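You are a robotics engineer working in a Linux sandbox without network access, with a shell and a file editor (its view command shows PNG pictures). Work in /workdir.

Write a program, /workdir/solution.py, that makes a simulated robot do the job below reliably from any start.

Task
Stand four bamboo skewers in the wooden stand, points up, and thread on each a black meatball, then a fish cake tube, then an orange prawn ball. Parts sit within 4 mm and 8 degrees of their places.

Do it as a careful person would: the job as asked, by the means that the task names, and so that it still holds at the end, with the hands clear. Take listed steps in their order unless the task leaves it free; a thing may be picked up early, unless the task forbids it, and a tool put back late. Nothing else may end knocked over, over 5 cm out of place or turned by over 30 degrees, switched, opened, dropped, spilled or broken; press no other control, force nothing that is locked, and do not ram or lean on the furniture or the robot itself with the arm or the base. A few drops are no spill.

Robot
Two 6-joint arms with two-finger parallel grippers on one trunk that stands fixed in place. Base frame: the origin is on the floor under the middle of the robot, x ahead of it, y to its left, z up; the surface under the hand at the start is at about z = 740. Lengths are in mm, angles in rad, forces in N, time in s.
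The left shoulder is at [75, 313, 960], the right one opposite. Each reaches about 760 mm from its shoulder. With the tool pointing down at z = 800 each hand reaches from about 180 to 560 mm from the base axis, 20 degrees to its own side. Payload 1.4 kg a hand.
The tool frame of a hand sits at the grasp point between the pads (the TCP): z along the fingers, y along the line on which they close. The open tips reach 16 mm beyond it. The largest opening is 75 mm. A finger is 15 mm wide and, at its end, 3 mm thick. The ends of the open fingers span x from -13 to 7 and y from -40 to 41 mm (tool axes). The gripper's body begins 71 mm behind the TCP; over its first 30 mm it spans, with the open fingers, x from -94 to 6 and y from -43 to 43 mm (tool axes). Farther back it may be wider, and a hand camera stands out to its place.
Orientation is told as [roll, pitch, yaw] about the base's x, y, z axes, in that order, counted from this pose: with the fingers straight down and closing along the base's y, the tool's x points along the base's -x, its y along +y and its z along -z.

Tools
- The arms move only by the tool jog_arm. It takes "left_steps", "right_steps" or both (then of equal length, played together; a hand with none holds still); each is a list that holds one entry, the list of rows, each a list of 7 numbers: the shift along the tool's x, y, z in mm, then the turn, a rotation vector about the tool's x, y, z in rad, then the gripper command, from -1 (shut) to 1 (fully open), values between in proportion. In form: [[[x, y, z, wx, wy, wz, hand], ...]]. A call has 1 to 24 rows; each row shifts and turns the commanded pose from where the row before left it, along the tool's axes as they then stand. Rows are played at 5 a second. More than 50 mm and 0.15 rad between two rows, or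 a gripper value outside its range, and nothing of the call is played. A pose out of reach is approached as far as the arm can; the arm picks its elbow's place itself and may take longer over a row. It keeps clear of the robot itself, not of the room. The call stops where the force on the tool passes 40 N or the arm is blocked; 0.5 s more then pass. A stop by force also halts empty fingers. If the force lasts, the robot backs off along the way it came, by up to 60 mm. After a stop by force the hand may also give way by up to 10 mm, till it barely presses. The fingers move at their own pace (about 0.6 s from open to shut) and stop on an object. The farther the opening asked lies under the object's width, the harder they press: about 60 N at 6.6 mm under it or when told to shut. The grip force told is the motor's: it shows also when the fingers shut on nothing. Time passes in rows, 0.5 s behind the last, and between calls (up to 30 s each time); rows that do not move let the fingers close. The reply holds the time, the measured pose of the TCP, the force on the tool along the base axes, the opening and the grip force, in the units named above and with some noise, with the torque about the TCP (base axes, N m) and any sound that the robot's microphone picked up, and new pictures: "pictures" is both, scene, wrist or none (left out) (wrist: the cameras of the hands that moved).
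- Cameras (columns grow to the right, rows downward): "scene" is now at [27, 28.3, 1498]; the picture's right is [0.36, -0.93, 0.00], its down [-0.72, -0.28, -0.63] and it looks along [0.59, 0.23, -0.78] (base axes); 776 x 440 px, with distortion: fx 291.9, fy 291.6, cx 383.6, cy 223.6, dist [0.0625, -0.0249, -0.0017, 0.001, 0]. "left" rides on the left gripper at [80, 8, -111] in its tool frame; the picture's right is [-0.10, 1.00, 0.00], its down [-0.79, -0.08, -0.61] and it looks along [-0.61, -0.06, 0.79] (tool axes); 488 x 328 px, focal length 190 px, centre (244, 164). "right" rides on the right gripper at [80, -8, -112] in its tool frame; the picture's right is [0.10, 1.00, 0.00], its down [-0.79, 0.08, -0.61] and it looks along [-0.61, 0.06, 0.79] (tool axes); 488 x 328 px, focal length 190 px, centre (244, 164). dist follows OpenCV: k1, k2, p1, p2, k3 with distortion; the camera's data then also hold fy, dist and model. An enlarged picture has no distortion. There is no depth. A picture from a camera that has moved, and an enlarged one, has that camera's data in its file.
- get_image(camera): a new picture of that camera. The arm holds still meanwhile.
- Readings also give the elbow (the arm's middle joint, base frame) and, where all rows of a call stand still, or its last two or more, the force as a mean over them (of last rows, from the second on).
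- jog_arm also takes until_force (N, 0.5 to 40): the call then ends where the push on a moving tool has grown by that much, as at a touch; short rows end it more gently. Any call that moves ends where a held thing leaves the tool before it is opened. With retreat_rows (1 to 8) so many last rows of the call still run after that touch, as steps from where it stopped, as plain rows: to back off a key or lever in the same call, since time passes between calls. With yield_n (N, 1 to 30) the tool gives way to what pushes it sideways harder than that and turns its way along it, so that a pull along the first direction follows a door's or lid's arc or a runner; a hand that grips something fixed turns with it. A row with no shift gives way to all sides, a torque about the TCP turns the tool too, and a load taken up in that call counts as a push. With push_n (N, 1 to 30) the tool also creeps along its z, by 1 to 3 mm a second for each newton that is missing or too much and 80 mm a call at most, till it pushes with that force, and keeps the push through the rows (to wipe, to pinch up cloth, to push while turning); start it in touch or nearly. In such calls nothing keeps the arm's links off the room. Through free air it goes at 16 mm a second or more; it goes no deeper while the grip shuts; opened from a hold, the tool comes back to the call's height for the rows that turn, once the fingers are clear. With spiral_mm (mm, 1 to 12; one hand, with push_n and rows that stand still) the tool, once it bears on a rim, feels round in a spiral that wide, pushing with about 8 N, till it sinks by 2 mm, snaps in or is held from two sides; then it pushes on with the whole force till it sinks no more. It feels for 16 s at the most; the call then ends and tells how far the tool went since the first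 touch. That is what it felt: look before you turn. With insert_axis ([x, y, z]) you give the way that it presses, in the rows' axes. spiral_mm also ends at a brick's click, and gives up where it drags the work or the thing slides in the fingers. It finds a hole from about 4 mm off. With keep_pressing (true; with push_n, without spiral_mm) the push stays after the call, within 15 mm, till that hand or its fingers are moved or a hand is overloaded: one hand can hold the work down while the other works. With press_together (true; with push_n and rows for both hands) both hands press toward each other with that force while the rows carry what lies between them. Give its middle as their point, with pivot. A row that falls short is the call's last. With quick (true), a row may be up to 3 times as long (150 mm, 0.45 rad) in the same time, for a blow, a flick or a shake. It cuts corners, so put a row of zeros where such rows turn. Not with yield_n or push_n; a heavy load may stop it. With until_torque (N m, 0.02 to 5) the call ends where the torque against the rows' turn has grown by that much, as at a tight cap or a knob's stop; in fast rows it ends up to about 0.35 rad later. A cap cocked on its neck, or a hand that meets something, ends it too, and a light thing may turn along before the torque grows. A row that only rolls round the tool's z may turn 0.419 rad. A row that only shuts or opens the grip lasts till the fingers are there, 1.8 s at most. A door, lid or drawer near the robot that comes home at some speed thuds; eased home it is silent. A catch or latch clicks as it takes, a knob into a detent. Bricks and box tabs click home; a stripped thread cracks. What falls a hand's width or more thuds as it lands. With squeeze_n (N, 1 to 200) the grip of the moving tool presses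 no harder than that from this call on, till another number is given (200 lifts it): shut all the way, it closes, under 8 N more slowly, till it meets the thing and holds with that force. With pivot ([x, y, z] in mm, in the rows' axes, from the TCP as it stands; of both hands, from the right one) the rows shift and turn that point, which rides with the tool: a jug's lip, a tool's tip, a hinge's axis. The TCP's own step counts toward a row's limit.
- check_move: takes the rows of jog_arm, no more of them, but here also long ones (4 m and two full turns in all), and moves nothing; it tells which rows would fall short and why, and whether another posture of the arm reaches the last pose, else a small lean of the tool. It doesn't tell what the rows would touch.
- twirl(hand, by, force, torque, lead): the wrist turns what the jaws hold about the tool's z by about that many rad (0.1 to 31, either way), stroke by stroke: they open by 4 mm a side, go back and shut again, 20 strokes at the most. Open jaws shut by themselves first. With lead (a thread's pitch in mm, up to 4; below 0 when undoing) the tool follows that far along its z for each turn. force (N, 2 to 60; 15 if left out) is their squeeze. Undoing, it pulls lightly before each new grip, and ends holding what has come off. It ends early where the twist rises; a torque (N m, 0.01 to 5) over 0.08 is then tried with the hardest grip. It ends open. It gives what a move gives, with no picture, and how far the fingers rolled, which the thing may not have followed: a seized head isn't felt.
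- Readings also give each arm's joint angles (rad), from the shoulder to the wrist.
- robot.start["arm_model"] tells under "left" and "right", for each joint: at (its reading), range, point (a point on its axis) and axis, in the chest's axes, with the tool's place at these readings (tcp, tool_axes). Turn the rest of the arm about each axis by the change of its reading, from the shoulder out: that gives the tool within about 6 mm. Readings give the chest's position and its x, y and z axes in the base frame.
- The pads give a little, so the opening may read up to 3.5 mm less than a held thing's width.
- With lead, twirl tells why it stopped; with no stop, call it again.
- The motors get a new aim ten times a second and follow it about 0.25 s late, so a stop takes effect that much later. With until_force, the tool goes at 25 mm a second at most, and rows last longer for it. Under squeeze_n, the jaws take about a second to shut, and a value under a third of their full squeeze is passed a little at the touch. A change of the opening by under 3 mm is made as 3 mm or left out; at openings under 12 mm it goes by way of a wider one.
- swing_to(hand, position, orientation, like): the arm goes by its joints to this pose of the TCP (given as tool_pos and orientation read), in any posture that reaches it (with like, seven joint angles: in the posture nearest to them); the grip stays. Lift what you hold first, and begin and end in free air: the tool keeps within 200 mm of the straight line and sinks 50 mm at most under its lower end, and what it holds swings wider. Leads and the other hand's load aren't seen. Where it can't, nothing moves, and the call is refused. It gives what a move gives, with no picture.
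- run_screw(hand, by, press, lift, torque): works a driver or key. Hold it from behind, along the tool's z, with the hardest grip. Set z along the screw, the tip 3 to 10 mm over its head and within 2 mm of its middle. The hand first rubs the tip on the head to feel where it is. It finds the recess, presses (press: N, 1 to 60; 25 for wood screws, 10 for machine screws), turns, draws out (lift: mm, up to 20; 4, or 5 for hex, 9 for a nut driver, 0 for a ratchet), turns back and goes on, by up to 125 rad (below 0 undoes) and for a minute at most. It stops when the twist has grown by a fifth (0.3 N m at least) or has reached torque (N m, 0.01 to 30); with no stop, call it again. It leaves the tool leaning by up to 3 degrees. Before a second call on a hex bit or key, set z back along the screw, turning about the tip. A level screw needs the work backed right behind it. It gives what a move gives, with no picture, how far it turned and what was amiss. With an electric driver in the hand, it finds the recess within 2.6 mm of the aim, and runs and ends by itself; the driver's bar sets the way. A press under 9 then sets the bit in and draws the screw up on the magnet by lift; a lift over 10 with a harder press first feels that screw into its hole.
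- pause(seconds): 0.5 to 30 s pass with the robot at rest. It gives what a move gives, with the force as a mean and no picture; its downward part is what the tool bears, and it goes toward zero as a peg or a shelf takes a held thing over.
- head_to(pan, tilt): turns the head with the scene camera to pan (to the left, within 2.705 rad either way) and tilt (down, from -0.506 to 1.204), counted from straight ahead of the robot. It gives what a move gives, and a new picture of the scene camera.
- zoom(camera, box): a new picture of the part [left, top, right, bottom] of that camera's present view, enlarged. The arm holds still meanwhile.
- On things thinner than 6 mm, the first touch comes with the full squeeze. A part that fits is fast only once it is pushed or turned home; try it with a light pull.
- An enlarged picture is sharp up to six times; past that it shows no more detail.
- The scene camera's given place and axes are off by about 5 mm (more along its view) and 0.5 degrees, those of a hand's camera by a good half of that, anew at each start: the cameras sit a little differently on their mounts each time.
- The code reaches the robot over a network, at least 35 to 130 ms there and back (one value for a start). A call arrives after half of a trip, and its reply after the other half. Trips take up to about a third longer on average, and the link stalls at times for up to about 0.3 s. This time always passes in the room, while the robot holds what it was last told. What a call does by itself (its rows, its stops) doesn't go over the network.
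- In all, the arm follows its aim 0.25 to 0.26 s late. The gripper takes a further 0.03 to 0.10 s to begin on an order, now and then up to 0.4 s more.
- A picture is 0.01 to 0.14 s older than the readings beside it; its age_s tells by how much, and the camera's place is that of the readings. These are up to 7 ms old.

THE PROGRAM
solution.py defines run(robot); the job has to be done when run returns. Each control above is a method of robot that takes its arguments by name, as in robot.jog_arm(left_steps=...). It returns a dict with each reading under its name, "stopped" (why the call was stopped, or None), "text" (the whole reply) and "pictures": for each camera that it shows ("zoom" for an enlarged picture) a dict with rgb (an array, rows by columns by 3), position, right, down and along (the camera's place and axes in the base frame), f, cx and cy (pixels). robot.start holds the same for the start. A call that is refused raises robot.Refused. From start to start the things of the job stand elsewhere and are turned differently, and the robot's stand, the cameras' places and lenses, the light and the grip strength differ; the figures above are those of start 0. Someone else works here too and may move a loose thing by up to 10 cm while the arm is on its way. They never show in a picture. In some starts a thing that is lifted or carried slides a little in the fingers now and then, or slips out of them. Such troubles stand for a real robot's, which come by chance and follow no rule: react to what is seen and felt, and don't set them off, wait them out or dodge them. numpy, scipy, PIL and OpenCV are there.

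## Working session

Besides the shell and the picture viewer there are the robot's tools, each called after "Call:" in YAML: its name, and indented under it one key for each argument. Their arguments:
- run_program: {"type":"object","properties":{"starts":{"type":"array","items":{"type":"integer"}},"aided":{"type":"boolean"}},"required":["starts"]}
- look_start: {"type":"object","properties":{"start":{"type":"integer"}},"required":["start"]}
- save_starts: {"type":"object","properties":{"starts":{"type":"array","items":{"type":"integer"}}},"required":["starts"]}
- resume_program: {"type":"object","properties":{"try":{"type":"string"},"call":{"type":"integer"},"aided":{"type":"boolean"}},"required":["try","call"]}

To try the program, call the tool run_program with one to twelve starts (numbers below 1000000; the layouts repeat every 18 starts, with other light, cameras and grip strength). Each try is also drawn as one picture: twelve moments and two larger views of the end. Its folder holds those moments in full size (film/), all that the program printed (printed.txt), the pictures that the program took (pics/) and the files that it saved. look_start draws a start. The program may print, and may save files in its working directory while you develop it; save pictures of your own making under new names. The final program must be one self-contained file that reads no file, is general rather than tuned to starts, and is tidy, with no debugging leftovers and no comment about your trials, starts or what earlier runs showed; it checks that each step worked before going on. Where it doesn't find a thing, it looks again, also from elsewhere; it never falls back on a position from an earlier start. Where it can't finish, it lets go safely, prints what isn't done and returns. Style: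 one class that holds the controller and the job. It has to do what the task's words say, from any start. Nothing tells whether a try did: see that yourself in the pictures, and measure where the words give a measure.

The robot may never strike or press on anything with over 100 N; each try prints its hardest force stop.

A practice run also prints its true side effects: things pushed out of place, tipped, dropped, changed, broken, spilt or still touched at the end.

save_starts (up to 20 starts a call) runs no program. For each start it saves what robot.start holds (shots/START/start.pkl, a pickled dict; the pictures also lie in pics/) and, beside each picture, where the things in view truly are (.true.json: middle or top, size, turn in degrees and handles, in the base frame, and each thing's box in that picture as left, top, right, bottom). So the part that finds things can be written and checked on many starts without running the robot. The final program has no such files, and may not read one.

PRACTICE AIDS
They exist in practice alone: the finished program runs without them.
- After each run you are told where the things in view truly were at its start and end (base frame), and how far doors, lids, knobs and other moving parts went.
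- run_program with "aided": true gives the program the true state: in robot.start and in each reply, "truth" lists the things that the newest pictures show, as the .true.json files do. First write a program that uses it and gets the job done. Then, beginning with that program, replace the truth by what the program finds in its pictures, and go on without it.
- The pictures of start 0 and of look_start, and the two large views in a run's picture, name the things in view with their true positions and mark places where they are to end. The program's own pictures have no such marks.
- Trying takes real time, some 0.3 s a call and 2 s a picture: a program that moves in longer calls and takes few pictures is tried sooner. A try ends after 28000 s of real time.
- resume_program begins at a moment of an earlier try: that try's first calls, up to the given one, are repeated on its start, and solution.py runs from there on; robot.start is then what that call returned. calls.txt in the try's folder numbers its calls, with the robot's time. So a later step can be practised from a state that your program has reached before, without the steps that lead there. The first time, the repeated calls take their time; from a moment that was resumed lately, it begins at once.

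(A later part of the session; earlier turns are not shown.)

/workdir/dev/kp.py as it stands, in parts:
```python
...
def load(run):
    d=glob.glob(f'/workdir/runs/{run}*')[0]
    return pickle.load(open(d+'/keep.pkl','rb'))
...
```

Call:
run_program:
  starts: [0,16]

```text
start 0: the program ran to its end; ended at 989 s after 781 calls; force stops 0; side effects: sk black0 broken; sk cake0 broken; sk black1 broken; sk cake1 broken; sk black2 broken; sk cake2 broken; picture: runs/023_start0/film.png
truly, at the start (base frame, mm): bamboo skewer middle [662.0, -70.0, 834.0], turned -90.0 degrees; pierced meatball middle [543.0, 436.0, 762.0], turned -56.0 degrees; fish cake tube middle [655.0, 237.0, 763.0], turned -42.0 degrees; pierced prawn ball middle [369.0, -72.0, 752.0], turned -72.0 degrees; bamboo skewer middle [662.0, -110.0, 834.0], turned -90.0 degrees; pierced meatball middle [445.0, 402.0, 762.0], turned -11.0 degrees; fish cake tube middle [554.0, 374.0, 763.0], turned -69.0 degrees; pierced prawn ball middle [363.0, -125.0, 752.0], turned 166.0 degrees; bamboo skewer middle [662.0, -150.0, 834.0], turned -90.0 degrees; pierced meatball middle [308.0, 303.0, 752.0], turned -160.0 degrees; fish cake tube middle [628.0, 182.0, 763.0], turned 49.0 degrees; pierced prawn ball middle [375.0, 99.0, 752.0], turned -7.0 degrees; bamboo skewer middle [662.0, -190.0, 834.0], turned -90.0 degrees; pierced meatball middle [513.0, 306.0, 762.0], turned -142.0 degrees; fish cake tube middle [612.0, 448.0, 763.0], turned 129.0 degrees; pierced prawn ball middle [379.0, -19.0, 752.0], turned -126.0 degrees
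truly, at the end (base frame, mm): bamboo skewer middle [662.0, -70.0, 834.0], turned -90.0 degrees; pierced meatball middle [544.0, 434.0, 762.0], turned -56.0 degrees; fish cake tube middle [657.0, 236.0, 763.0], turned -41.0 degrees; pierced prawn ball middle [369.0, -72.0, 752.0], turned -72.0 degrees; bamboo skewer middle [662.0, -110.0, 834.0], turned -90.0 degrees; pierced meatball middle [445.0, 402.0, 762.0], turned -14.0 degrees; fish cake tube middle [552.0, 378.0, 763.0], turned -63.0 degrees; pierced prawn ball middle [363.0, -125.0, 752.0], turned 166.0 degrees; bamboo skewer middle [662.0, -150.0, 834.0], turned -90.0 degrees; pierced meatball middle [311.0, 305.0, 752.0], turned -158.0 degrees; fish cake tube middle [628.0, 189.0, 763.0], turned 61.0 degrees; pierced prawn ball middle [375.0, 99.0, 752.0], turned -7.0 degrees; bamboo skewer middle [662.0, -190.0, 834.0], turned -90.0 degrees; pierced meatball middle [514.0, 307.0, 762.0], turned -143.0 degrees; fish cake tube middle [613.0, 449.0, 763.0], turned 123.0 degrees; pierced prawn ball middle [379.0, -19.0, 752.0], turned -126.0 degrees
meat left 0 ('A', [(39.1, 0.0, 0.8, False), (25.8, 0.0, 1.7, False), (24.3, 0.1, 0, False)]) 
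meat left 16 ('A', [(39.1, 0.1, 1.0, False), (25.1, 0.0, 0.8, False), (25.1, 0.0, 0, False)]) ('D', [(39.1, 0.0, 1.0, False), (23.2, 0.0, 1.6, False), (23.2, 0.8, 0, False)])
meat left 19 ('D', [(39.5, 0.0, 1.0, False), (24.7, 1.7, 1.9, True), (25.1, 0.1, 0, False)]) ('C', [(30.0, 0.1, 1.0, False), (23.2, 2.4, 1.0, True), (23.6, 1.9, 0, False)])
meat left 0 ('A', [(39.1, 0.0, 0.8, False), (25.1, 0.0, 1.6, False), (25.1, 0.1, 0, False)]) ('C', [(30.0, 0.1, 1.0, False), (25.1, 0.1, 1.1, False), (25.1, 0.0, 0, False)])
fish left 50 ('C', [(25.1, 0.1, 1.0, False), (20.1, 0.1, 1.7, False), (20.1, 0.1, 0, False)]) ('B', [(38.8, 0.0, 1.1, False), (22.8, 0.0, 1.0, False), (20.5, 2.9, 1.3, False), (20.5, 2.7, 0, False)])
fish left 59 ('D', [(38.8, 0.0, 0.8, False), (19.8, 0.1, 1.8, False), (19.8, 0.0, 0, False)]) ('C', [(25.5, 0.1, 0.8, False), (18.2, 3.7, 0.9, False), (15.6, 29.7, 0, False)])
fish left 10 ('C', [(25.5, 0.1, 0.8, False), (20.5, 0.1, 1.7, False), (20.5, 0.1, 0, False)]) ('B', [(39.1, 0.1, 1.0, False), (23.2, 0.1, 1.0, False), (20.5, 2.2, 0.8, False), (20.1, 1.5, 0, False)])
fish left 10 ('C', [(25.1, 0.0, 0.8, False), (14.1, 19.9, 0.8, False), (20.1, 0.0, 0, False)]) ('B', [(38.8, 0.1, 1.0, False), (22.8, 0.0, 1.0, False), (20.1, 1.2, 1.3, False), (20.1, 2.1, 0, False)])

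start 16: the program ran to its end; ended at 1354 s after 1079 calls; force stops 0; side effects: sk cake0 broken; sk cake1 broken; sk cake2 broken; sk black3 broken; picture: runs/023_start16/film.png
truly, at the start (base frame, mm): bamboo skewer middle [662.0, -220.0, 834.0], turned -90.0 degrees; pierced meatball middle [337.0, 19.0, 753.0], turned -147.0 degrees; fish cake tube middle [555.0, -177.0, 763.0], turned -66.0 degrees; pierced prawn ball middle [440.0, -324.0, 762.0], turned 122.0 degrees; bamboo skewer middle [662.0, -260.0, 834.0], turned -90.0 degrees; pierced meatball middle [341.0, 63.0, 752.0], turned 85.0 degrees; fish cake tube middle [555.0, 297.0, 763.0], turned 42.0 degrees; pierced prawn ball middle [373.0, -233.0, 752.0], turned -170.0 degrees; bamboo skewer middle [662.0, -300.0, 834.0], turned -90.0 degrees; pierced meatball middle [356.0, 141.0, 752.0], turned -178.0 degrees; fish cake tube middle [613.0, -50.0, 763.0], turned -3.0 degrees; pierced prawn ball middle [329.0, -340.0, 753.0], turned 125.0 degrees; bamboo skewer middle [662.0, -340.0, 834.0], turned -90.0 degrees; pierced meatball middle [413.0, 246.0, 762.0], turned 77.0 degrees; fish cake tube middle [695.0, 222.0, 763.0], turned 136.0 degrees; pierced prawn ball middle [343.0, -130.0, 752.0], turned 10.0 degrees
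truly, at the end (base frame, mm): bamboo skewer middle [662.0, -220.0, 834.0], turned -90.0 degrees; pierced meatball middle [337.0, 19.0, 753.0], turned -147.0 degrees; fish cake tube middle [555.0, -176.0, 763.0], turned -58.0 degrees; pierced prawn ball middle [440.0, -324.0, 762.0], turned 122.0 degrees; bamboo skewer middle [662.0, -260.0, 834.0], turned -90.0 degrees; pierced meatball middle [342.0, 64.0, 752.0], turned 88.0 degrees; fish cake tube middle [559.0, 298.0, 763.0], turned 35.0 degrees; pierced prawn ball middle [373.0, -233.0, 752.0], turned -170.0 degrees; bamboo skewer middle [662.0, -300.0, 834.0], turned -90.0 degrees; pierced meatball middle [356.0, 142.0, 752.0], turned 175.0 degrees; fish cake tube middle [613.0, -49.0, 763.0], turned 0.0 degrees; pierced prawn ball middle [329.0, -340.0, 753.0], turned 125.0 degrees; bamboo skewer middle [662.0, -340.0, 834.0], turned -90.0 degrees; pierced meatball middle [414.0, 247.0, 762.0], turned 76.0 degrees; fish cake tube middle [697.0, 219.0, 763.0], turned 125.0 degrees; pierced prawn ball middle [343.0, -130.0, 752.0], turned 10.0 degrees
meat right None  
meat right None  
meat left 4 ('A', [(39.6, 0.1, 1.0, False), (24.5, 0.1, 1.0, False), (24.5, 0.1, 0, False)]) ('D', [(38.6, 0.1, 0.9, False), (25.7, 0.6, 1.4, False), (20.4, 27.6, 0, False)])
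fish right 14 ('C', [(25.2, 0.1, 0.8, False), (20.4, 0.1, 1.7, False), (20.4, 0.1, 0, False)]) ('B', [(38.6, 0.0, 1.0, False), (22.6, 0.1, 1.0, False), (20.2, 3.1, 1.3, False), (20.4, 4.7, 0, False)])
fish left 6 ('C', [(25.2, 0.0, 0.9, False), (20.4, 0.1, 2.1, False), (19.7, 0.1, 0, False)]) ('B', [(38.9, 0.0, 1.0, False), (22.8, 0.0, 0.9, False), (20.2, 1.4, 1.3, False), (20.2, 1.7, 0, False)])
fish left None  
fish right 6 ('C', [(25.2, 0.2, 1.0, False), (20.4, 0.1, 1.6, False), (20.4, 0.0, 0, False)]) ('B', [(38.9, 0.0, 0.9, False), (23.0, 0.1, 1.0, False), (20.2, 1.2, 1.3, False), (20.2, 1.0, 0, False)])
```

```bash
cd /workdir && python3 - <<'E'
import pickle,collections
for s in (0,16):
    D=pickle.load(open(f'runs/023_start{s}/grips.pkl','rb'))
    parts=collections.OrderedDict()
    for k,i,n,r in D: parts.setdefault((k,i),[]).append((n,r))
    for (k,i),L in parts.items():
        if len(L)<12: continue
        print('--',s,k)
        for name in 'ABCD':
            print(name,' '.join('%.1f/%.1f(%.1f)%s%s'%(r[-2][0],r[-2][1],r[-2][2],'!' if r[-2][3] else '', '>%.1f/%.1f'%r[-1][:2] if abs(r[-1][0]-r[-2][0])>0.45 else '') for n,r in L[:56] if n==name))
E
```

```text
-- 0 meatball
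A 24.3/0.5(1.0) 23.2/2.1(1.2) 24.3/1.1(1.0) 25.8/0.1(1.8)>25.1/0.1 25.1/0.0(0.8)
B 24.7/0.7(1.3) 25.1/0.3(0.8) 24.7/1.0(0.8) 25.1/0.0(1.3) 25.1/0.0(0.8)
C 24.7/0.7(0.8) 23.2/2.0(0.8) 24.7/0.5(0.8) 25.1/0.0(1.0) 25.1/0.1(1.0)
D 23.6/3.6(1.4) 23.6/1.9(1.6) 23.9/1.3(1.4) 23.2/0.0(1.6) 23.9/0.1(1.6)
-- 0 meatball
A 23.6/2.6(1.6)! 24.7/1.8(1.0)! 23.6/2.2(1.1)! 25.1/1.2(1.2)! 25.1/1.4(1.1)! 25.1/0.0(1.0)
B 24.7/1.0(0.8) 25.1/1.1(1.3) 25.1/1.3(1.3) 25.1/1.2(1.3) 25.1/0.8(1.3) 25.1/0.0(0.8)
C 25.1/1.4(1.0) 25.1/1.0(1.0) 23.6/1.5(1.0)! 23.6/2.8(1.0)! 23.2/2.4(1.0)! 25.1/0.1(1.1)
D 25.5/1.0(1.9)! 25.5/1.3(1.9)! 25.8/0.3(1.4)>24.7/1.0 25.8/0.4(1.4)>24.7/1.9 24.7/1.7(1.9)!
-- 0 fish cake tube
A 20.1/1.6(1.0) 18.2/2.9(1.2) 20.5/4.0(1.0) 18.2/3.4(1.2) 20.1/2.7(1.0) 18.2/3.3(1.2) 20.1/2.4(1.0) 20.1/2.5(1.1) 20.1/1.9(1.0) 19.8/1.9(1.0) 20.1/2.0(1.0) 19.8/2.6(1.0) 20.1/1.2(1.0) 20.1/0.0(1.0)
B 20.5/3.0(1.3) 20.9/2.1(0.8) 20.5/2.9(1.3) 20.5/2.4(1.3) 20.5/2.0(0.8) 20.5/2.0(1.3) 20.5/2.3(0.8) 20.5/2.1(1.3) 20.5/1.7(1.4) 20.5/2.4(0.8) 20.5/2.5(1.3) 20.1/2.0(0.8) 20.5/2.9(1.3) 20.1/0.0(1.3)
C 20.1/2.2(0.8) 20.1/2.2(1.0) 20.1/3.7(0.8) 20.1/2.3(0.8) 19.8/1.8(0.8) 20.1/2.2(1.0) 20.1/2.1(1.0) 18.2/3.3(0.8) 18.2/3.9(0.8)>21.3/0.1 18.2/3.9(1.2) 20.1/2.3(1.0) 18.2/3.2(0.8) 20.1/0.1(1.7)
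D 20.5/1.9(1.8) 19.8/1.7(1.8) 18.6/4.8(1.6) 20.5/1.9(1.8) 20.1/1.6(1.8) 20.5/1.9(1.8) 20.5/2.2(1.8) 18.6/2.2(1.8) 20.5/2.0(1.8) 20.5/2.3(1.8) 20.5/2.0(1.8) 18.6/2.9(2.0) 20.1/0.1(1.8)
-- 0 fish cake tube
A 19.0/3.5(1.2) 18.2/3.9(1.2) 20.1/3.2(1.1) 20.1/2.2(1.0) 18.2/3.4(1.2) 20.1/2.5(1.0) 18.2/3.1(1.2) 19.8/1.5(1.0) 20.1/1.6(1.0) 20.1/1.6(1.0) 18.2/3.6(1.2) 18.2/2.9(1.2) 19.8/2.3(1.0) 20.1/2.8(1.0)
B 20.1/1.3(0.8) 20.5/2.2(1.3) 20.5/2.6(0.8) 20.5/2.6(1.3) 20.5/2.3(0.8) 20.5/2.6(0.8) 20.5/1.5(0.8) 20.5/2.3(1.3) 20.1/1.1(1.4) 20.5/1.1(1.4) 20.5/1.6(0.8) 20.5/1.5(0.8) 20.5/1.9(1.3) 20.5/1.3(0.8)
C 20.1/1.3(5.6) 20.1/2.8(1.0) 20.1/2.3(0.8) 20.1/3.2(1.1) 20.1/2.0(0.8) 19.8/1.9(0.8) 20.1/2.6(1.0) 18.2/3.4(1.0) 18.2/3.1(0.8) 19.8/1.9(1.1) 20.1/2.0(1.0) 20.1/1.7(1.1) 18.2/2.9(0.8) 18.2/3.6(1.2)
D 20.5/1.4(1.8) 20.5/2.2(1.8) 20.5/2.8(1.8) 20.5/2.6(1.8) 20.5/2.4(1.8) 20.5/2.0(1.7) 20.5/2.3(1.8) 18.6/2.9(1.8) 18.6/2.7(1.8) 18.6/4.4(1.7) 20.5/2.3(1.8) 18.6/2.6(1.8) 18.6/2.6(1.8) 18.6/2.1(1.8)
-- 0 fish cake tube
A 20.1/2.5(1.1) 20.1/2.1(1.0) 20.1/2.7(1.0) 20.5/0.1(1.0)
B 20.5/2.0(0.8) 20.5/1.9(1.3) 20.5/2.2(0.8) 20.5/0.1(1.4)
C 18.2/3.4(0.8)>21.3/0.1 18.2/3.6(1.1) 20.5/0.1(1.7)
D 18.6/3.3(2.0) 18.6/2.3(2.0) 20.5/0.0(1.8)
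-- 0 fish cake tube
A 18.6/3.2(1.1) 18.2/3.5(1.2) 20.1/2.9(1.0) 19.8/0.0(1.0)
B 19.8/1.0(1.3) 20.5/2.9(1.3) 20.1/1.2(1.3) 19.8/0.2(1.3)
C 20.1/1.9(1.1) 20.1/2.8(1.0) 14.1/19.9(0.8)>20.1/0.0
D 20.5/1.8(1.9) 18.6/3.4(1.8) 18.2/0.1(1.8)
-- 16 meatball
A 25.2/0.3(5.6) 24.7/1.1(1.1)! 25.9/0.0(1.7)>24.2/1.5 23.0/2.3(1.1) 24.7/0.4(0.9)! 24.7/1.5(1.0) 25.9/0.1(1.7)>25.2/1.2 25.2/0.8(1.0) 24.5/0.6(0.8) 23.0/2.3(1.1) 24.7/1.4(1.0) 23.0/3.0(0.8)>25.9/0.2 23.0/2.2(1.1) 25.0/1.3(1.0)
B 25.2/0.9(1.2) 24.7/0.7(1.2) 25.4/0.9(1.3) 25.2/1.2(1.3) 25.0/1.1(1.3) 24.7/0.9(1.3) 25.4/1.4(0.8) 25.2/1.5(1.3) 24.7/0.6(1.3) 25.2/1.1(0.8) 24.7/0.7(1.3) 25.0/0.8(1.3) 25.2/0.8(0.8) 25.2/1.0(1.2)
C 23.0/2.0(1.2) 25.0/1.2(1.1)! 24.7/0.7(1.0)! 23.0/2.7(1.2)>24.5/2.1 25.2/0.7(0.9) 25.0/0.9(0.9) 24.7/1.6(0.8) 23.3/2.4(0.8)>25.9/0.1 25.0/1.5(0.9) 23.0/3.1(0.8)>25.9/0.1 25.0/1.2(0.9) 25.2/1.1(0.8) 23.0/2.7(0.8)>25.9/0.0 25.9/0.1(1.8)>25.2/1.3
D 23.5/1.5(1.8) 24.0/1.7(1.4) 23.3/1.7(1.6)! 23.5/1.3(1.6) 23.5/2.4(1.5) 23.3/1.3(1.7) 25.2/14.3(1.3) 23.3/1.1(1.8) 23.3/1.3(1.7) 23.5/2.0(1.6) 24.2/0.9(1.5) 24.5/1.5(1.3) 23.8/1.9(1.4) 23.5/1.7(1.5)
-- 16 meatball
A 23.5/2.5(1.2) 25.0/1.4(1.2)! 25.0/1.0(1.0) 23.3/2.0(1.2) 23.0/1.7(1.2) 24.7/0.7(1.0)! 24.5/0.2(0.9) 25.2/0.2(5.6) 24.7/1.0(1.0) 25.9/0.0(1.7)>25.2/0.7 25.2/1.0(1.0) 25.0/0.8(1.0) 24.7/0.8(1.0) 24.7/0.9(1.2)
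B 24.7/1.3(1.3) 25.2/0.9(1.3) 25.2/0.6(1.3) 25.4/0.6(1.3) 25.2/0.3(0.8) 24.7/0.6(1.3) 24.7/0.5(0.8) 25.2/1.2(0.7) 24.7/1.0(0.8) 25.4/1.6(1.2) 25.4/1.5(1.3) 25.2/1.3(1.2) 25.0/1.5(1.2) 24.7/1.8(1.2)
C 24.7/1.0(1.0)! 23.3/2.1(0.8)! 23.3/2.2(1.2) 24.5/1.0(0.9)! 23.0/1.4(0.9)! 25.0/0.6(1.0) 24.7/0.3(0.9)! 25.9/0.1(1.7)>25.2/1.1 25.0/1.1(1.0) 24.7/0.8(0.9) 24.7/1.1(1.0) 25.9/0.1(1.7)>25.2/0.8 25.0/1.0(0.9) 25.0/1.3(0.9)
D 24.7/10.0(1.4) 23.8/2.1(1.8) 22.8/1.6(1.8)!>23.3/2.5 25.4/15.5(1.3) 24.5/1.3(1.4) 23.3/1.9(1.7) 24.0/1.2(1.3) 23.5/1.6(1.5) 23.3/1.5(1.8) 25.4/14.7(1.3) 25.9/0.9(1.4) 23.5/1.4(1.6) 23.5/2.0(1.7) 23.3/1.2(1.7)
-- 16 fish cake tube
A 20.2/0.9(1.0) 20.4/4.2(1.0) 20.4/3.3(0.9) 20.4/2.5(1.0) 20.4/0.1(1.0)
B 20.4/1.0(1.3) 20.9/3.2(1.2) 20.2/3.1(1.2) 20.2/3.1(1.3) 20.4/0.1(1.3)
C 20.4/3.8(1.0) 20.4/4.3(1.0) 20.4/1.1(1.0) 20.4/0.1(1.7)
D 18.7/3.5(1.8) 20.6/2.3(1.8) 19.2/5.0(1.8)>18.7/2.9 20.4/0.1(1.8)
-- 16 fish cake tube
A 19.9/1.1(1.5)! 20.4/1.5(1.1) 20.2/2.8(1.0) 18.2/3.7(1.2) 20.2/1.6(1.0) 20.2/2.3(1.0) 19.9/1.8(1.0) 20.2/3.3(0.9) 20.4/3.8(1.0) 20.2/2.5(0.9) 20.4/4.3(1.0) 20.4/3.0(0.9) 20.4/2.9(1.0) 20.4/3.4(0.9)
B 20.2/1.4(1.3) 20.4/1.3(1.3) 20.4/1.7(0.8) 20.9/2.4(0.8) 20.6/2.9(0.8) 20.4/1.6(1.2) 20.4/3.2(1.3) 20.4/1.4(1.3)>20.9/3.7 20.9/3.0(1.3) 20.6/3.2(0.8) 20.9/3.2(1.3) 20.9/2.5(1.3) 20.9/2.4(1.2) 19.9/2.5(1.3)>20.4/3.8
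C 20.4/0.9(0.8) 18.5/2.8(1.3) 20.2/3.2(1.2)! 20.2/1.8(0.8) 18.5/4.3(0.8) 18.2/3.4(0.9) 20.2/3.3(0.8) 20.4/3.7(0.8) 20.4/3.0(1.0) 20.2/1.8(1.0) 20.4/3.7(0.8) 20.4/2.4(0.8) 20.4/3.5(0.9) 20.6/2.6(1.0)
D 19.2/3.3(1.8) 20.6/1.1(1.7) 20.6/3.1(1.8) 18.7/3.2(1.8) 18.7/2.7(1.8) 20.6/1.9(1.7) 20.6/2.9(1.7) 20.6/3.3(1.8) 18.7/2.9(1.9) 18.7/2.8(1.8) 20.9/2.0(1.8) 19.0/3.8(2.0) 19.2/4.3(1.7)>18.7/2.5 20.4/3.4(1.8)
```

```bash
cd /workdir; ls; ls src dev; wc -l src/*.py; cat dev/build.sh; cat src/00_head.py src/01_const.py src/10_geom.py
```

```text
__pycache__
dev
main.py
pics
runs
shots
solution.py
src
start0
survey.py
dev:
ba.py
base.py
build.sh
curve.py
ed.py
fake.py
fitk.py
hooks.py
kin.py
kinsim.py
kp.py
mont.py
p1.py
p2.py
p3.py
p4.py
pnp.py
pnp2.py
vis.py
zz.py

src:
00_head.py
01_const.py
10_geom.py
20_arm.py
25_plan.py
30_see.py
40_things.py
45_survey.py
50_ready.py
60_handle.py
70_job.py
   60 src/00_head.py
   47 src/01_const.py
  271 src/10_geom.py
  241 src/20_arm.py
  137 src/25_plan.py
  266 src/30_see.py
   92 src/40_things.py
  134 src/45_survey.py
  103 src/50_ready.py
  330 src/60_handle.py
   89 src/70_job.py
 1770 total
#!/bin/bash
# build.sh [extra files appended]
cd /workdir; cat src/[0-9]*.py > main.py; cat main.py "$@" > solution.py; python3 -m py_compile solution.py
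"""Stand four skewers in the wooden stand and thread a meatball, a tube and a prawn ball on each.

Lengths are in mm and angles in rad; poses are 4 x 4 matrices in the base frame.
The arm's readings are several degrees off, so every hand picture is matched to the edges of
the stand, holder and board, and a Kalman filter learns each arm's errors from the matches.
"""
from functools import partial
from itertools import product
from types import SimpleNamespace as Record

import cv2
import numpy as np
from scipy.ndimage import map_coordinates, maximum_filter1d
from scipy.spatial.distance import cdist
from scipy.spatial.transform import Rotation

DEG = np.pi / 180
UP = np.array([0.0, 0.0, 1.0])
TOOL_DOWN = np.diag([-1.0, 1.0, -1.0])
JOINTS = [0, 1, 3, 4, 5, 6]

# The kit. Boxes are (low corner, high corner) about their own middle, with z over the floor.
TABLE_Z = 740.0
BOARD_Z = 750.0
STAND = np.array([[-44.9, -115.0, 751.9], [44.9, 115.0, 787.5]])
LABEL = np.array([[-37.15, -50.25, 788.15], [-18.85, 50.25, 788.15]])
HOLDER = np.array([[-14.0, -79.8, 750.3], [14.0, 79.8, 785.7]])
BOARD = np.array([[-159.0, -359.0, TABLE_Z], [158.6, 359.0, 749.7]])
BOARD_FROM_HOLDER = np.array([-110.0, 240.2, 0.0])
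STAND_SLOTS = (75.0, 25.0, -25.0, -75.0)
HOLDER_SLOTS = (-59.8, -19.8, 20.2, 60.2)
CARD = np.array([[180.0, -260.0, TABLE_Z], [300.0, 260.0, 1080.0]])

# A skewer, along its z from the foot: a flat paddle that is wide along y, then the round shaft.
# Round bodies are rows of (radius, z); hues are the ranges of what the function hues gives.
# The fingers come at a thing with its opening and close towards its grip, no harder than its squeeze (N).
HOLDER_FLOOR = 760.0
STAND_FLOOR = 762.0
PADDLE = np.array([[-2.0, -5.5, 0.0], [2.0, 5.5, 50.0]])
TIP = np.array([0.0, 0.0, 148.0])
SKEWER = Record(name="skewer", body=[(2, 50), (2, 140), (0.6, 148)], opening=16.0, grip=0.0, squeeze=15.0,
                hues=[(-0.01, 0.16), (0.08, 0.45)])

# The food in the order of threading; its hole runs along z, and seat is its height on the skewer.
# tint holds the ranges of the median hues and of the median brightness against the surroundings.
FOOD_OPENING = 39.0
FOOD_SQUEEZE = 1.5
BALL = [(13.25 * np.sin(a), 13.25 * np.cos(a)) for a in np.linspace(20, 160, 15) * DEG]
MEATBALL = Record(name="meatball", body=BALL, radius=13.25, half=12.5, seat=62.0,
                  opening=FOOD_OPENING, grip=24.0, squeeze=FOOD_SQUEEZE,
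                  hues=[(-0.06, 0.06), (-0.08, 0.08)], tint=[(-0.05, 0.06), (-0.06, 0.07), (0.0, 0.55)])
TUBE = Record(name="fish cake tube", body=[(9.3, 13), (10.8, 11), (10.8, -11), (9.3, -13)],
              radius=10.8, half=13.0, seat=87.5, opening=FOOD_OPENING, grip=19.0, squeeze=FOOD_SQUEEZE,
              hues=[(-0.02, 0.3), (0.02, 0.4)], tint=[(0.02, 0.13), (0.035, 0.16), (0.35, 1.5)])
PRAWN = Record(name="prawn ball", body=BALL, radius=13.25, half=12.5, seat=113.0,
               opening=FOOD_OPENING, grip=24.0, squeeze=FOOD_SQUEEZE,
               hues=[(0.1, 0.45), (0.12, 0.7)], tint=[(0.15, 0.4), (0.18, 0.6), (0.25, 1.5)])
FOOD = (MEATBALL, TUBE, PRAWN)
TUBE_BORE = 5.0

# The arms.
FULL_OPENING = 75.0
FULL_SQUEEZE = 200.0
LEAST_HOLD = 0.5
TRUNK = np.array([[-300.0, -420.0, 0.0], [178.0, 420.0, 865.0]])
STRAIGHT_ELBOW = 0.24
WRIST = np.array([-45.0, 0.0, -185.0])
WRIST_REACH = 600.0
JOINT_LAG = np.array([0.007, 0.021, 0.013, 0.014, 0.007, 0.009])
LINK_WEIGHTS = np.array([13.7, 9.8, 4.4, 3.9, 6.9])
SLACK = np.array([0.14, 0.05, 0.02, 0.02, 0.1, 0.07]) * DEG
PLAY_WIDTH = 0.003

# An arm's errors, six of each: joint offsets, sag per N m, gear slack, the shoulder's pose,
# what is left at the present place, and the camera's mount.
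LOCAL = slice(24, 30)
ERROR_MEAN = np.r_[np.zeros(12), -SLACK, np.zeros(18)]
ERROR_SPREAD = np.r_[np.array([1.2, 1.2, 1.2, 2.2, 2.5, 4.0]) * DEG,
                     np.array([0.01, 0.08, 0.1, 0.4, 1.2, 0.3]) * DEG,
                     np.full(6, 0.04 * DEG),
                     8, 8, 8, np.array([0.7, 1.3, 0.7]) * DEG,
                     0.45, 0.45, 0.4, np.full(3, 0.08 * DEG),
                     3, 3, 3, np.full(3, 0.35 * DEG)]

SCENE_SPREAD = np.r_[5, 5, 8, np.full(3, 0.5 * DEG)]
MOUNT_SPREAD = np.r_[4, 4, 4, np.full(3, 0.3 * DEG)]

# The hand in its tool frame. A finger is told by rows of z, front x, back x and thickness.
FINGER = np.array([[15.5, -6, 5, 2.4], [-12, -31, 6, 6.5], [-32, -50, 7, 14.5], [-43, -62, 7.5, 19],
                   [-52, -90, 8, 23], [-66, -94, 8, 24]])
FINGERTIP = np.array([4.3, 1.6, 14.9])
PALM = np.array([[-94.0, -46.0, -92.0], [8.0, 46.0, -63.0]])
GRASP = np.array([-1.0, 0.0, 7.5])
PROFILE_STEP = 0.1
MAP_STEP = 2.0
TABLE_MAP = ((-400, 190), (-640, 640))
DIRECTIONS = np.array([[np.sqrt(1 - z * z) * np.cos(2.39996 * k), np.sqrt(1 - z * z) * np.sin(2.39996 * k), z]
                       for k, z in enumerate((np.arange(3000) + 0.5) / 3000)])

# Rows of swing and tilt (degrees), distance from the stand's middle, and height.
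CALIBRATION_POSES = ((0, 15, 110, 960), (0, 40, 130, 900), (-20, 25, 90, 900), (25, 30, 90, 890),
                     (0, 48, 70, 880), (0, 10, 100, 870))
THREADING_TILTS = np.arange(15, 61, 5) * DEG
ALL_TILTS = np.arange(-30, 56, 5) * DEG
SKEWER_GRIP = np.array([0.0, 0.0, 88.0])
LEAN_PIVOT = np.array([0.0, 0.0, 12.0])
LEAN_SPREAD = np.diag([0.6, 0.6, 0.8, 2 * DEG, 2 * DEG, 1 * DEG])

def unit(v):
    v = np.asarray(v, float)
    return v / np.maximum(np.linalg.norm(v, axis=-1, keepdims=True), 1e-12)


def turn(vector):
    return Rotation.from_rotvec(vector).as_matrix()


def turn_vector(axes):
    return Rotation.from_matrix(axes).as_rotvec()


def turn_onto(a, b):
    """The least rotation that takes the unit vector a to b."""
    normal = np.cross(a, b)
    return turn(unit(normal) * np.arctan2(np.linalg.norm(normal), np.dot(a, b)))


def pose(position=(0, 0, 0), axes=None):
    axes = np.eye(3) if axes is None else np.asarray(axes)
    matrix = np.tile(np.eye(4), np.broadcast_shapes(np.shape(position)[:-1], axes.shape[:-2]) + (1, 1))
    matrix[..., :3, 3], matrix[..., :3, :3] = position, axes
    return matrix


def inverse(matrix):
    return np.linalg.inv(matrix)


def carry(matrix, points):
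    """Points carried by a pose, or by each of many."""
    points = np.asarray(points, float)
    origin = matrix[..., None, :3, 3] if points.ndim > 1 else matrix[..., :3, 3]
    return points @ np.swapaxes(matrix[..., :3, :3], -1, -2) + origin


def shifted(matrix, shift):
    return pose(matrix[..., :3, 3] + shift, matrix[..., :3, :3])


def nudged(matrix, step):
    """The pose shifted by step[:3] and turned about its own origin by step[3:]."""
    return pose(matrix[..., :3, 3] + step[..., :3], turn(step[..., 3:6]) @ matrix[..., :3, :3])


def difference(to, origin):
    """The step that nudges origin to the other pose."""
    spin = turn_vector(to[..., :3, :3] @ np.swapaxes(origin[..., :3, :3], -1, -2))
    return np.concatenate([to[..., :3, 3] - origin[..., :3, 3], spin], -1)


def pose_gap(a, b):
    """How far poses are apart, with a turn counted by the way that it takes the wrist."""
    shape = np.broadcast_shapes(a.shape, b.shape)
    step = difference(*(np.broadcast_to(matrix, shape).reshape(-1, 4, 4) for matrix in (a, b)))
    return np.linalg.norm(step * [1, 1, 1, 200, 200, 200], axis=-1).reshape(shape[:-2])


def flat_pose(x, y, yaw):
    return pose((x, y, 0), turn(UP * yaw))


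def tool_axes(heading, tilt):
    """Axes of a tool that leans from straight down by tilt, towards heading; of arrays, by tilt and then heading."""
    lean = turn(np.multiply.outer(tilt, [0, -1, 0])) @ TOOL_DOWN
    return turn(np.multiply.outer(heading, UP)) @ (lean[:, None] if np.ndim(tilt) else lean)


def gripping(point, axes):
    """The pose of a tool with these axes that has the point between its pads."""
    return pose(point - axes @ GRASP, axes)


def bearing(vector):
    return np.arctan2(vector[..., 1], vector[..., 0])


def angle_between(a, b):
    return np.arccos(np.clip(np.sum(unit(a) * unit(b), -1), -1, 1))


def between(start, end, step):
    """Poses on the straight way from one pose to another, at most step mm apart."""
    way = difference(end, start)
    count = int(max(np.linalg.norm(way[:3]), 280 * np.linalg.norm(way[3:])) / step) + 1
    return nudged(start, np.outer(np.arange(1, count + 1) / count, way))


def spheres(points, radius):
    points = np.reshape(points, (-1, 3))
    return np.c_[points, np.broadcast_to(radius, len(points))]


def corners(box):
    return np.array([[box[i, 0], box[j, 1], box[k, 2]] for i in (0, 1) for j in (0, 1) for k in (0, 1)])


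def box_distance(box, points):
    outside = np.maximum(box[0] - points, points - box[1])
    return np.linalg.norm(np.maximum(outside, 0), axis=-1) + np.minimum(outside.max(-1), 0)


def spaced(a, b, step):
    count = max(2, int(np.linalg.norm(np.subtract(b, a)) / step))
    return a + np.subtract(b, a) * (np.arange(count)[:, None] + 0.5) / count


def with_pose(view, matrix):
    return Record(**{**vars(view), "pose": matrix})


def project(view, points):
    local = (np.asarray(points, float) - view.pose[:3, 3]) @ view.pose[:3, :3]
    depth = np.maximum(local[..., 2:], 1e-3)
    return view.centre + view.f * local[..., :2] / depth


def rays(view, pixels):
    flat = (np.asarray(pixels, float) - view.centre) / view.f
    return unit(np.concatenate([flat, np.ones_like(flat[..., :1])], -1) @ view.pose[:3, :3].T)


def at_height(view, pixels, z):
    ray = rays(view, pixels)
    return view.pose[:3, 3] + ray * (z - view.pose[2, 3]) / ray[..., 2:]


def in_picture(view, pixels, margin=2.0):
    size = np.array(view.rgb.shape[1::-1])
    return np.all((pixels > margin) & (pixels < size - margin), -1)


def sample(image, pixels):
    where = [pixels[..., 1] - 0.5, pixels[..., 0] - 0.5]
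    if image.ndim == 2:
        return map_coordinates(image, where, order=1, mode="nearest")
    return np.stack([sample(image[..., k], pixels) for k in range(image.shape[2])], -1)


def blurred(image, sigma):
    return cv2.GaussianBlur(np.asarray(image, np.float32), (0, 0), sigma)


def hues(rgb):
    """How much redder than green, and how much greener than blue, a colour is."""
    red, green, blue = np.moveaxis(rgb + 3.0, -1, 0)
    return (red - green) / (red + green), (green - blue) / (green + blue)


def peak(strength, offsets, width):
    """Place and height of the strongest peak in each row; a peak at a row's end has height 0."""
    best = strength.argmax(1)
    height = strength.max(1)
    weight = np.maximum(strength - 0.6 * height[:, None], 0) * (np.abs(offsets - offsets[best, None]) < width)
    place = (weight * offsets).sum(1) / (weight.sum(1) + 1e-9)
    return place, height * (best > 0) * (best < len(offsets) - 1)


def find_steps(image, pixels, normals, reach, half=0.5):
    """The strongest rise of the image (or change of a colour image) along each normal."""
    offsets = np.arange(-reach, reach + half / 4, half / 2)
    across = np.arange(-reach - half, reach + half * 1.25, half / 2)[:len(offsets) + 4]
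    profile = sample(image, pixels[:, None] + normals[:, None] * across[:, None])
    rise = profile[:, 4:] - profile[:, :-4]
    place, height = peak(np.linalg.norm(rise, axis=-1) if rise.ndim == 3 else rise, offsets, 3.2 * half)
    return pixels + normals * place[:, None], height


def picture_normals(view, points, directions, outward):
    """Pixels of points on edges, and the edges' normals in the picture on the outward side."""
    pixels = project(view, points)
    along = unit(project(view, points + 0.2 * directions) - pixels)
    normals = along[:, ::-1] * [-1, 1]
    side = np.sum((project(view, points + 0.2 * outward) - pixels) * normals, -1)
    return pixels, normals * np.where(side < 0, -1, 1)[:, None]


def box_outline(box, eye, step):
    """Points, directions and outward vectors along the edges that bound a box seen from eye."""
    points, directions, outward = [], [], []
    for axis in range(3):
        a, b = [k for k in range(3) if k != axis]
        if box[1, axis] <= box[0, axis]:
            continue
        for i in (0, 1):
            for j in (0, 1):
                if ((eye[a] - box[i, a]) * (2 * i - 1) > 0) == ((eye[b] - box[j, b]) * (2 * j - 1) > 0):
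                    continue
                ends, out = box.copy(), np.zeros(3)
                ends[:, a], ends[:, b] = box[i, a], box[j, b]
                out[a], out[b] = 2 * i - 1, 2 * j - 1
                line = spaced(ends[0], ends[1], step)
                points.append(line)
                directions.append(np.tile(np.eye(3)[axis], (len(line), 1)))
                outward.append(np.tile(out, (len(line), 1)))
    return np.vstack(points), np.vstack(directions), np.vstack(outward)


def rim_outline(box, sides, step):
    """The same along chosen sides (near, right, far, left) of a box's top."""
    loop = [[box[i, 0], box[j, 1], box[1, 2]] for i, j in ((0, 1), (0, 0), (1, 0), (1, 1), (0, 1))]
    lines = [(spaced(np.array(loop[k]), loop[k + 1], step), unit(np.subtract(loop[k + 1], loop[k]))) for k in sides]
    directions = np.vstack([np.tile(direction, (len(line), 1)) for line, direction in lines])
    return np.vstack([line for line, _ in lines]), directions, np.cross(directions, UP)


def hidden_by_box(box, place, eye, points):
    """Which points lie behind the box at that place, seen from eye."""
    origin = carry(inverse(place), eye)
    ray = carry(inverse(place), points) - origin
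    ray = np.where(np.abs(ray) < 1e-9, 1e-9, ray)
    crossings = np.array([(corner - origin) / ray for corner in box])
    enter, leave = crossings.min(0).max(-1), crossings.max(0).min(-1)
    return (enter < leave) & (enter < 1) & (leave > 0)


def hidden_by_spheres(balls, eye, points):
    """Which points have one of the spheres between them and the eye."""
    sight = unit(points - eye)
    depth = sight @ (balls[:, :3] - eye).T
    aside = np.sum((balls[:, :3] - eye) ** 2, 1) - depth ** 2
    nearer = depth < np.linalg.norm(points - eye, axis=1, keepdims=True) + balls[:, 3] / 2
    return np.any((aside < balls[:, 3] ** 2) & (depth > 0) & nearer, 1)


def revolved(body):
    angles = np.arange(40) * np.pi / 20
    return np.array([[radius * np.cos(a), radius * np.sin(a), z] for radius, z in body for a in angles])


def silhouette(vertices, eye, step):
    """Points along the outline of a convex body seen from eye, and outward vectors across the sight."""
    frame = turn_onto(UP, unit(vertices.mean(0) - eye))
    local = (vertices - eye) @ frame
    loop = vertices[cv2.convexHull((100 * local[:, :2] / local[:, 2:]).astype(np.float32), returnPoints=False)[:, 0]]
    sides = np.roll(loop, -1, 0) - loop
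    outward = unit(np.cross(sides, loop - eye))
    outward *= np.sign(np.sum(outward * (loop - vertices.mean(0)), 1, keepdims=True))
    ends = np.cumsum(np.linalg.norm(np.cross(sides, unit(loop - eye)), axis=1))
    share = np.interp(np.arange(step / 2, ends[-1], step), np.r_[0, ends], np.arange(len(loop) + 1))
    index = share.astype(int)
    return loop[index] + sides[index] * (share - index)[:, None], outward[index]


def likeness(rgb, kind):
    """From 0 to 1, how well colours suit a kind of thing."""
    outside = sum(np.maximum(low - hue, 0) + np.maximum(hue - high, 0) for hue, (low, high) in zip(hues(rgb), kind.hues))
    return np.clip(1 - outside / 0.04, 0, 1)


def robust_fit(residuals, spread, scale):
    """Gauss-Newton with outliers weighted down; returns the parameters and their covariance.

    residuals(x) gives errors in standard deviations; spread is a square root of the prior
    covariance of x, whose prior mean is 0.
    """
    size = spread.shape[1]
    z = np.zeros(size)
    for _ in range(6):
        errors = residuals(spread @ z)
        slope = np.stack([residuals(spread @ (z + 0.01 * e)) - errors for e in np.eye(size)], 1) / 0.01
        weight = 1 / (1 + (errors / scale) ** 2)
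        normal = slope.T @ (slope * weight[:, None]) + np.eye(size)
        step = np.linalg.solve(normal, slope.T @ (weight * errors) + z)
        z -= step
        if np.abs(slope @ step).max(initial=0) < 0.02 * np.min(scale):
            break
    return spread @ z, spread @ np.linalg.inv(normal) @ spread.T
```

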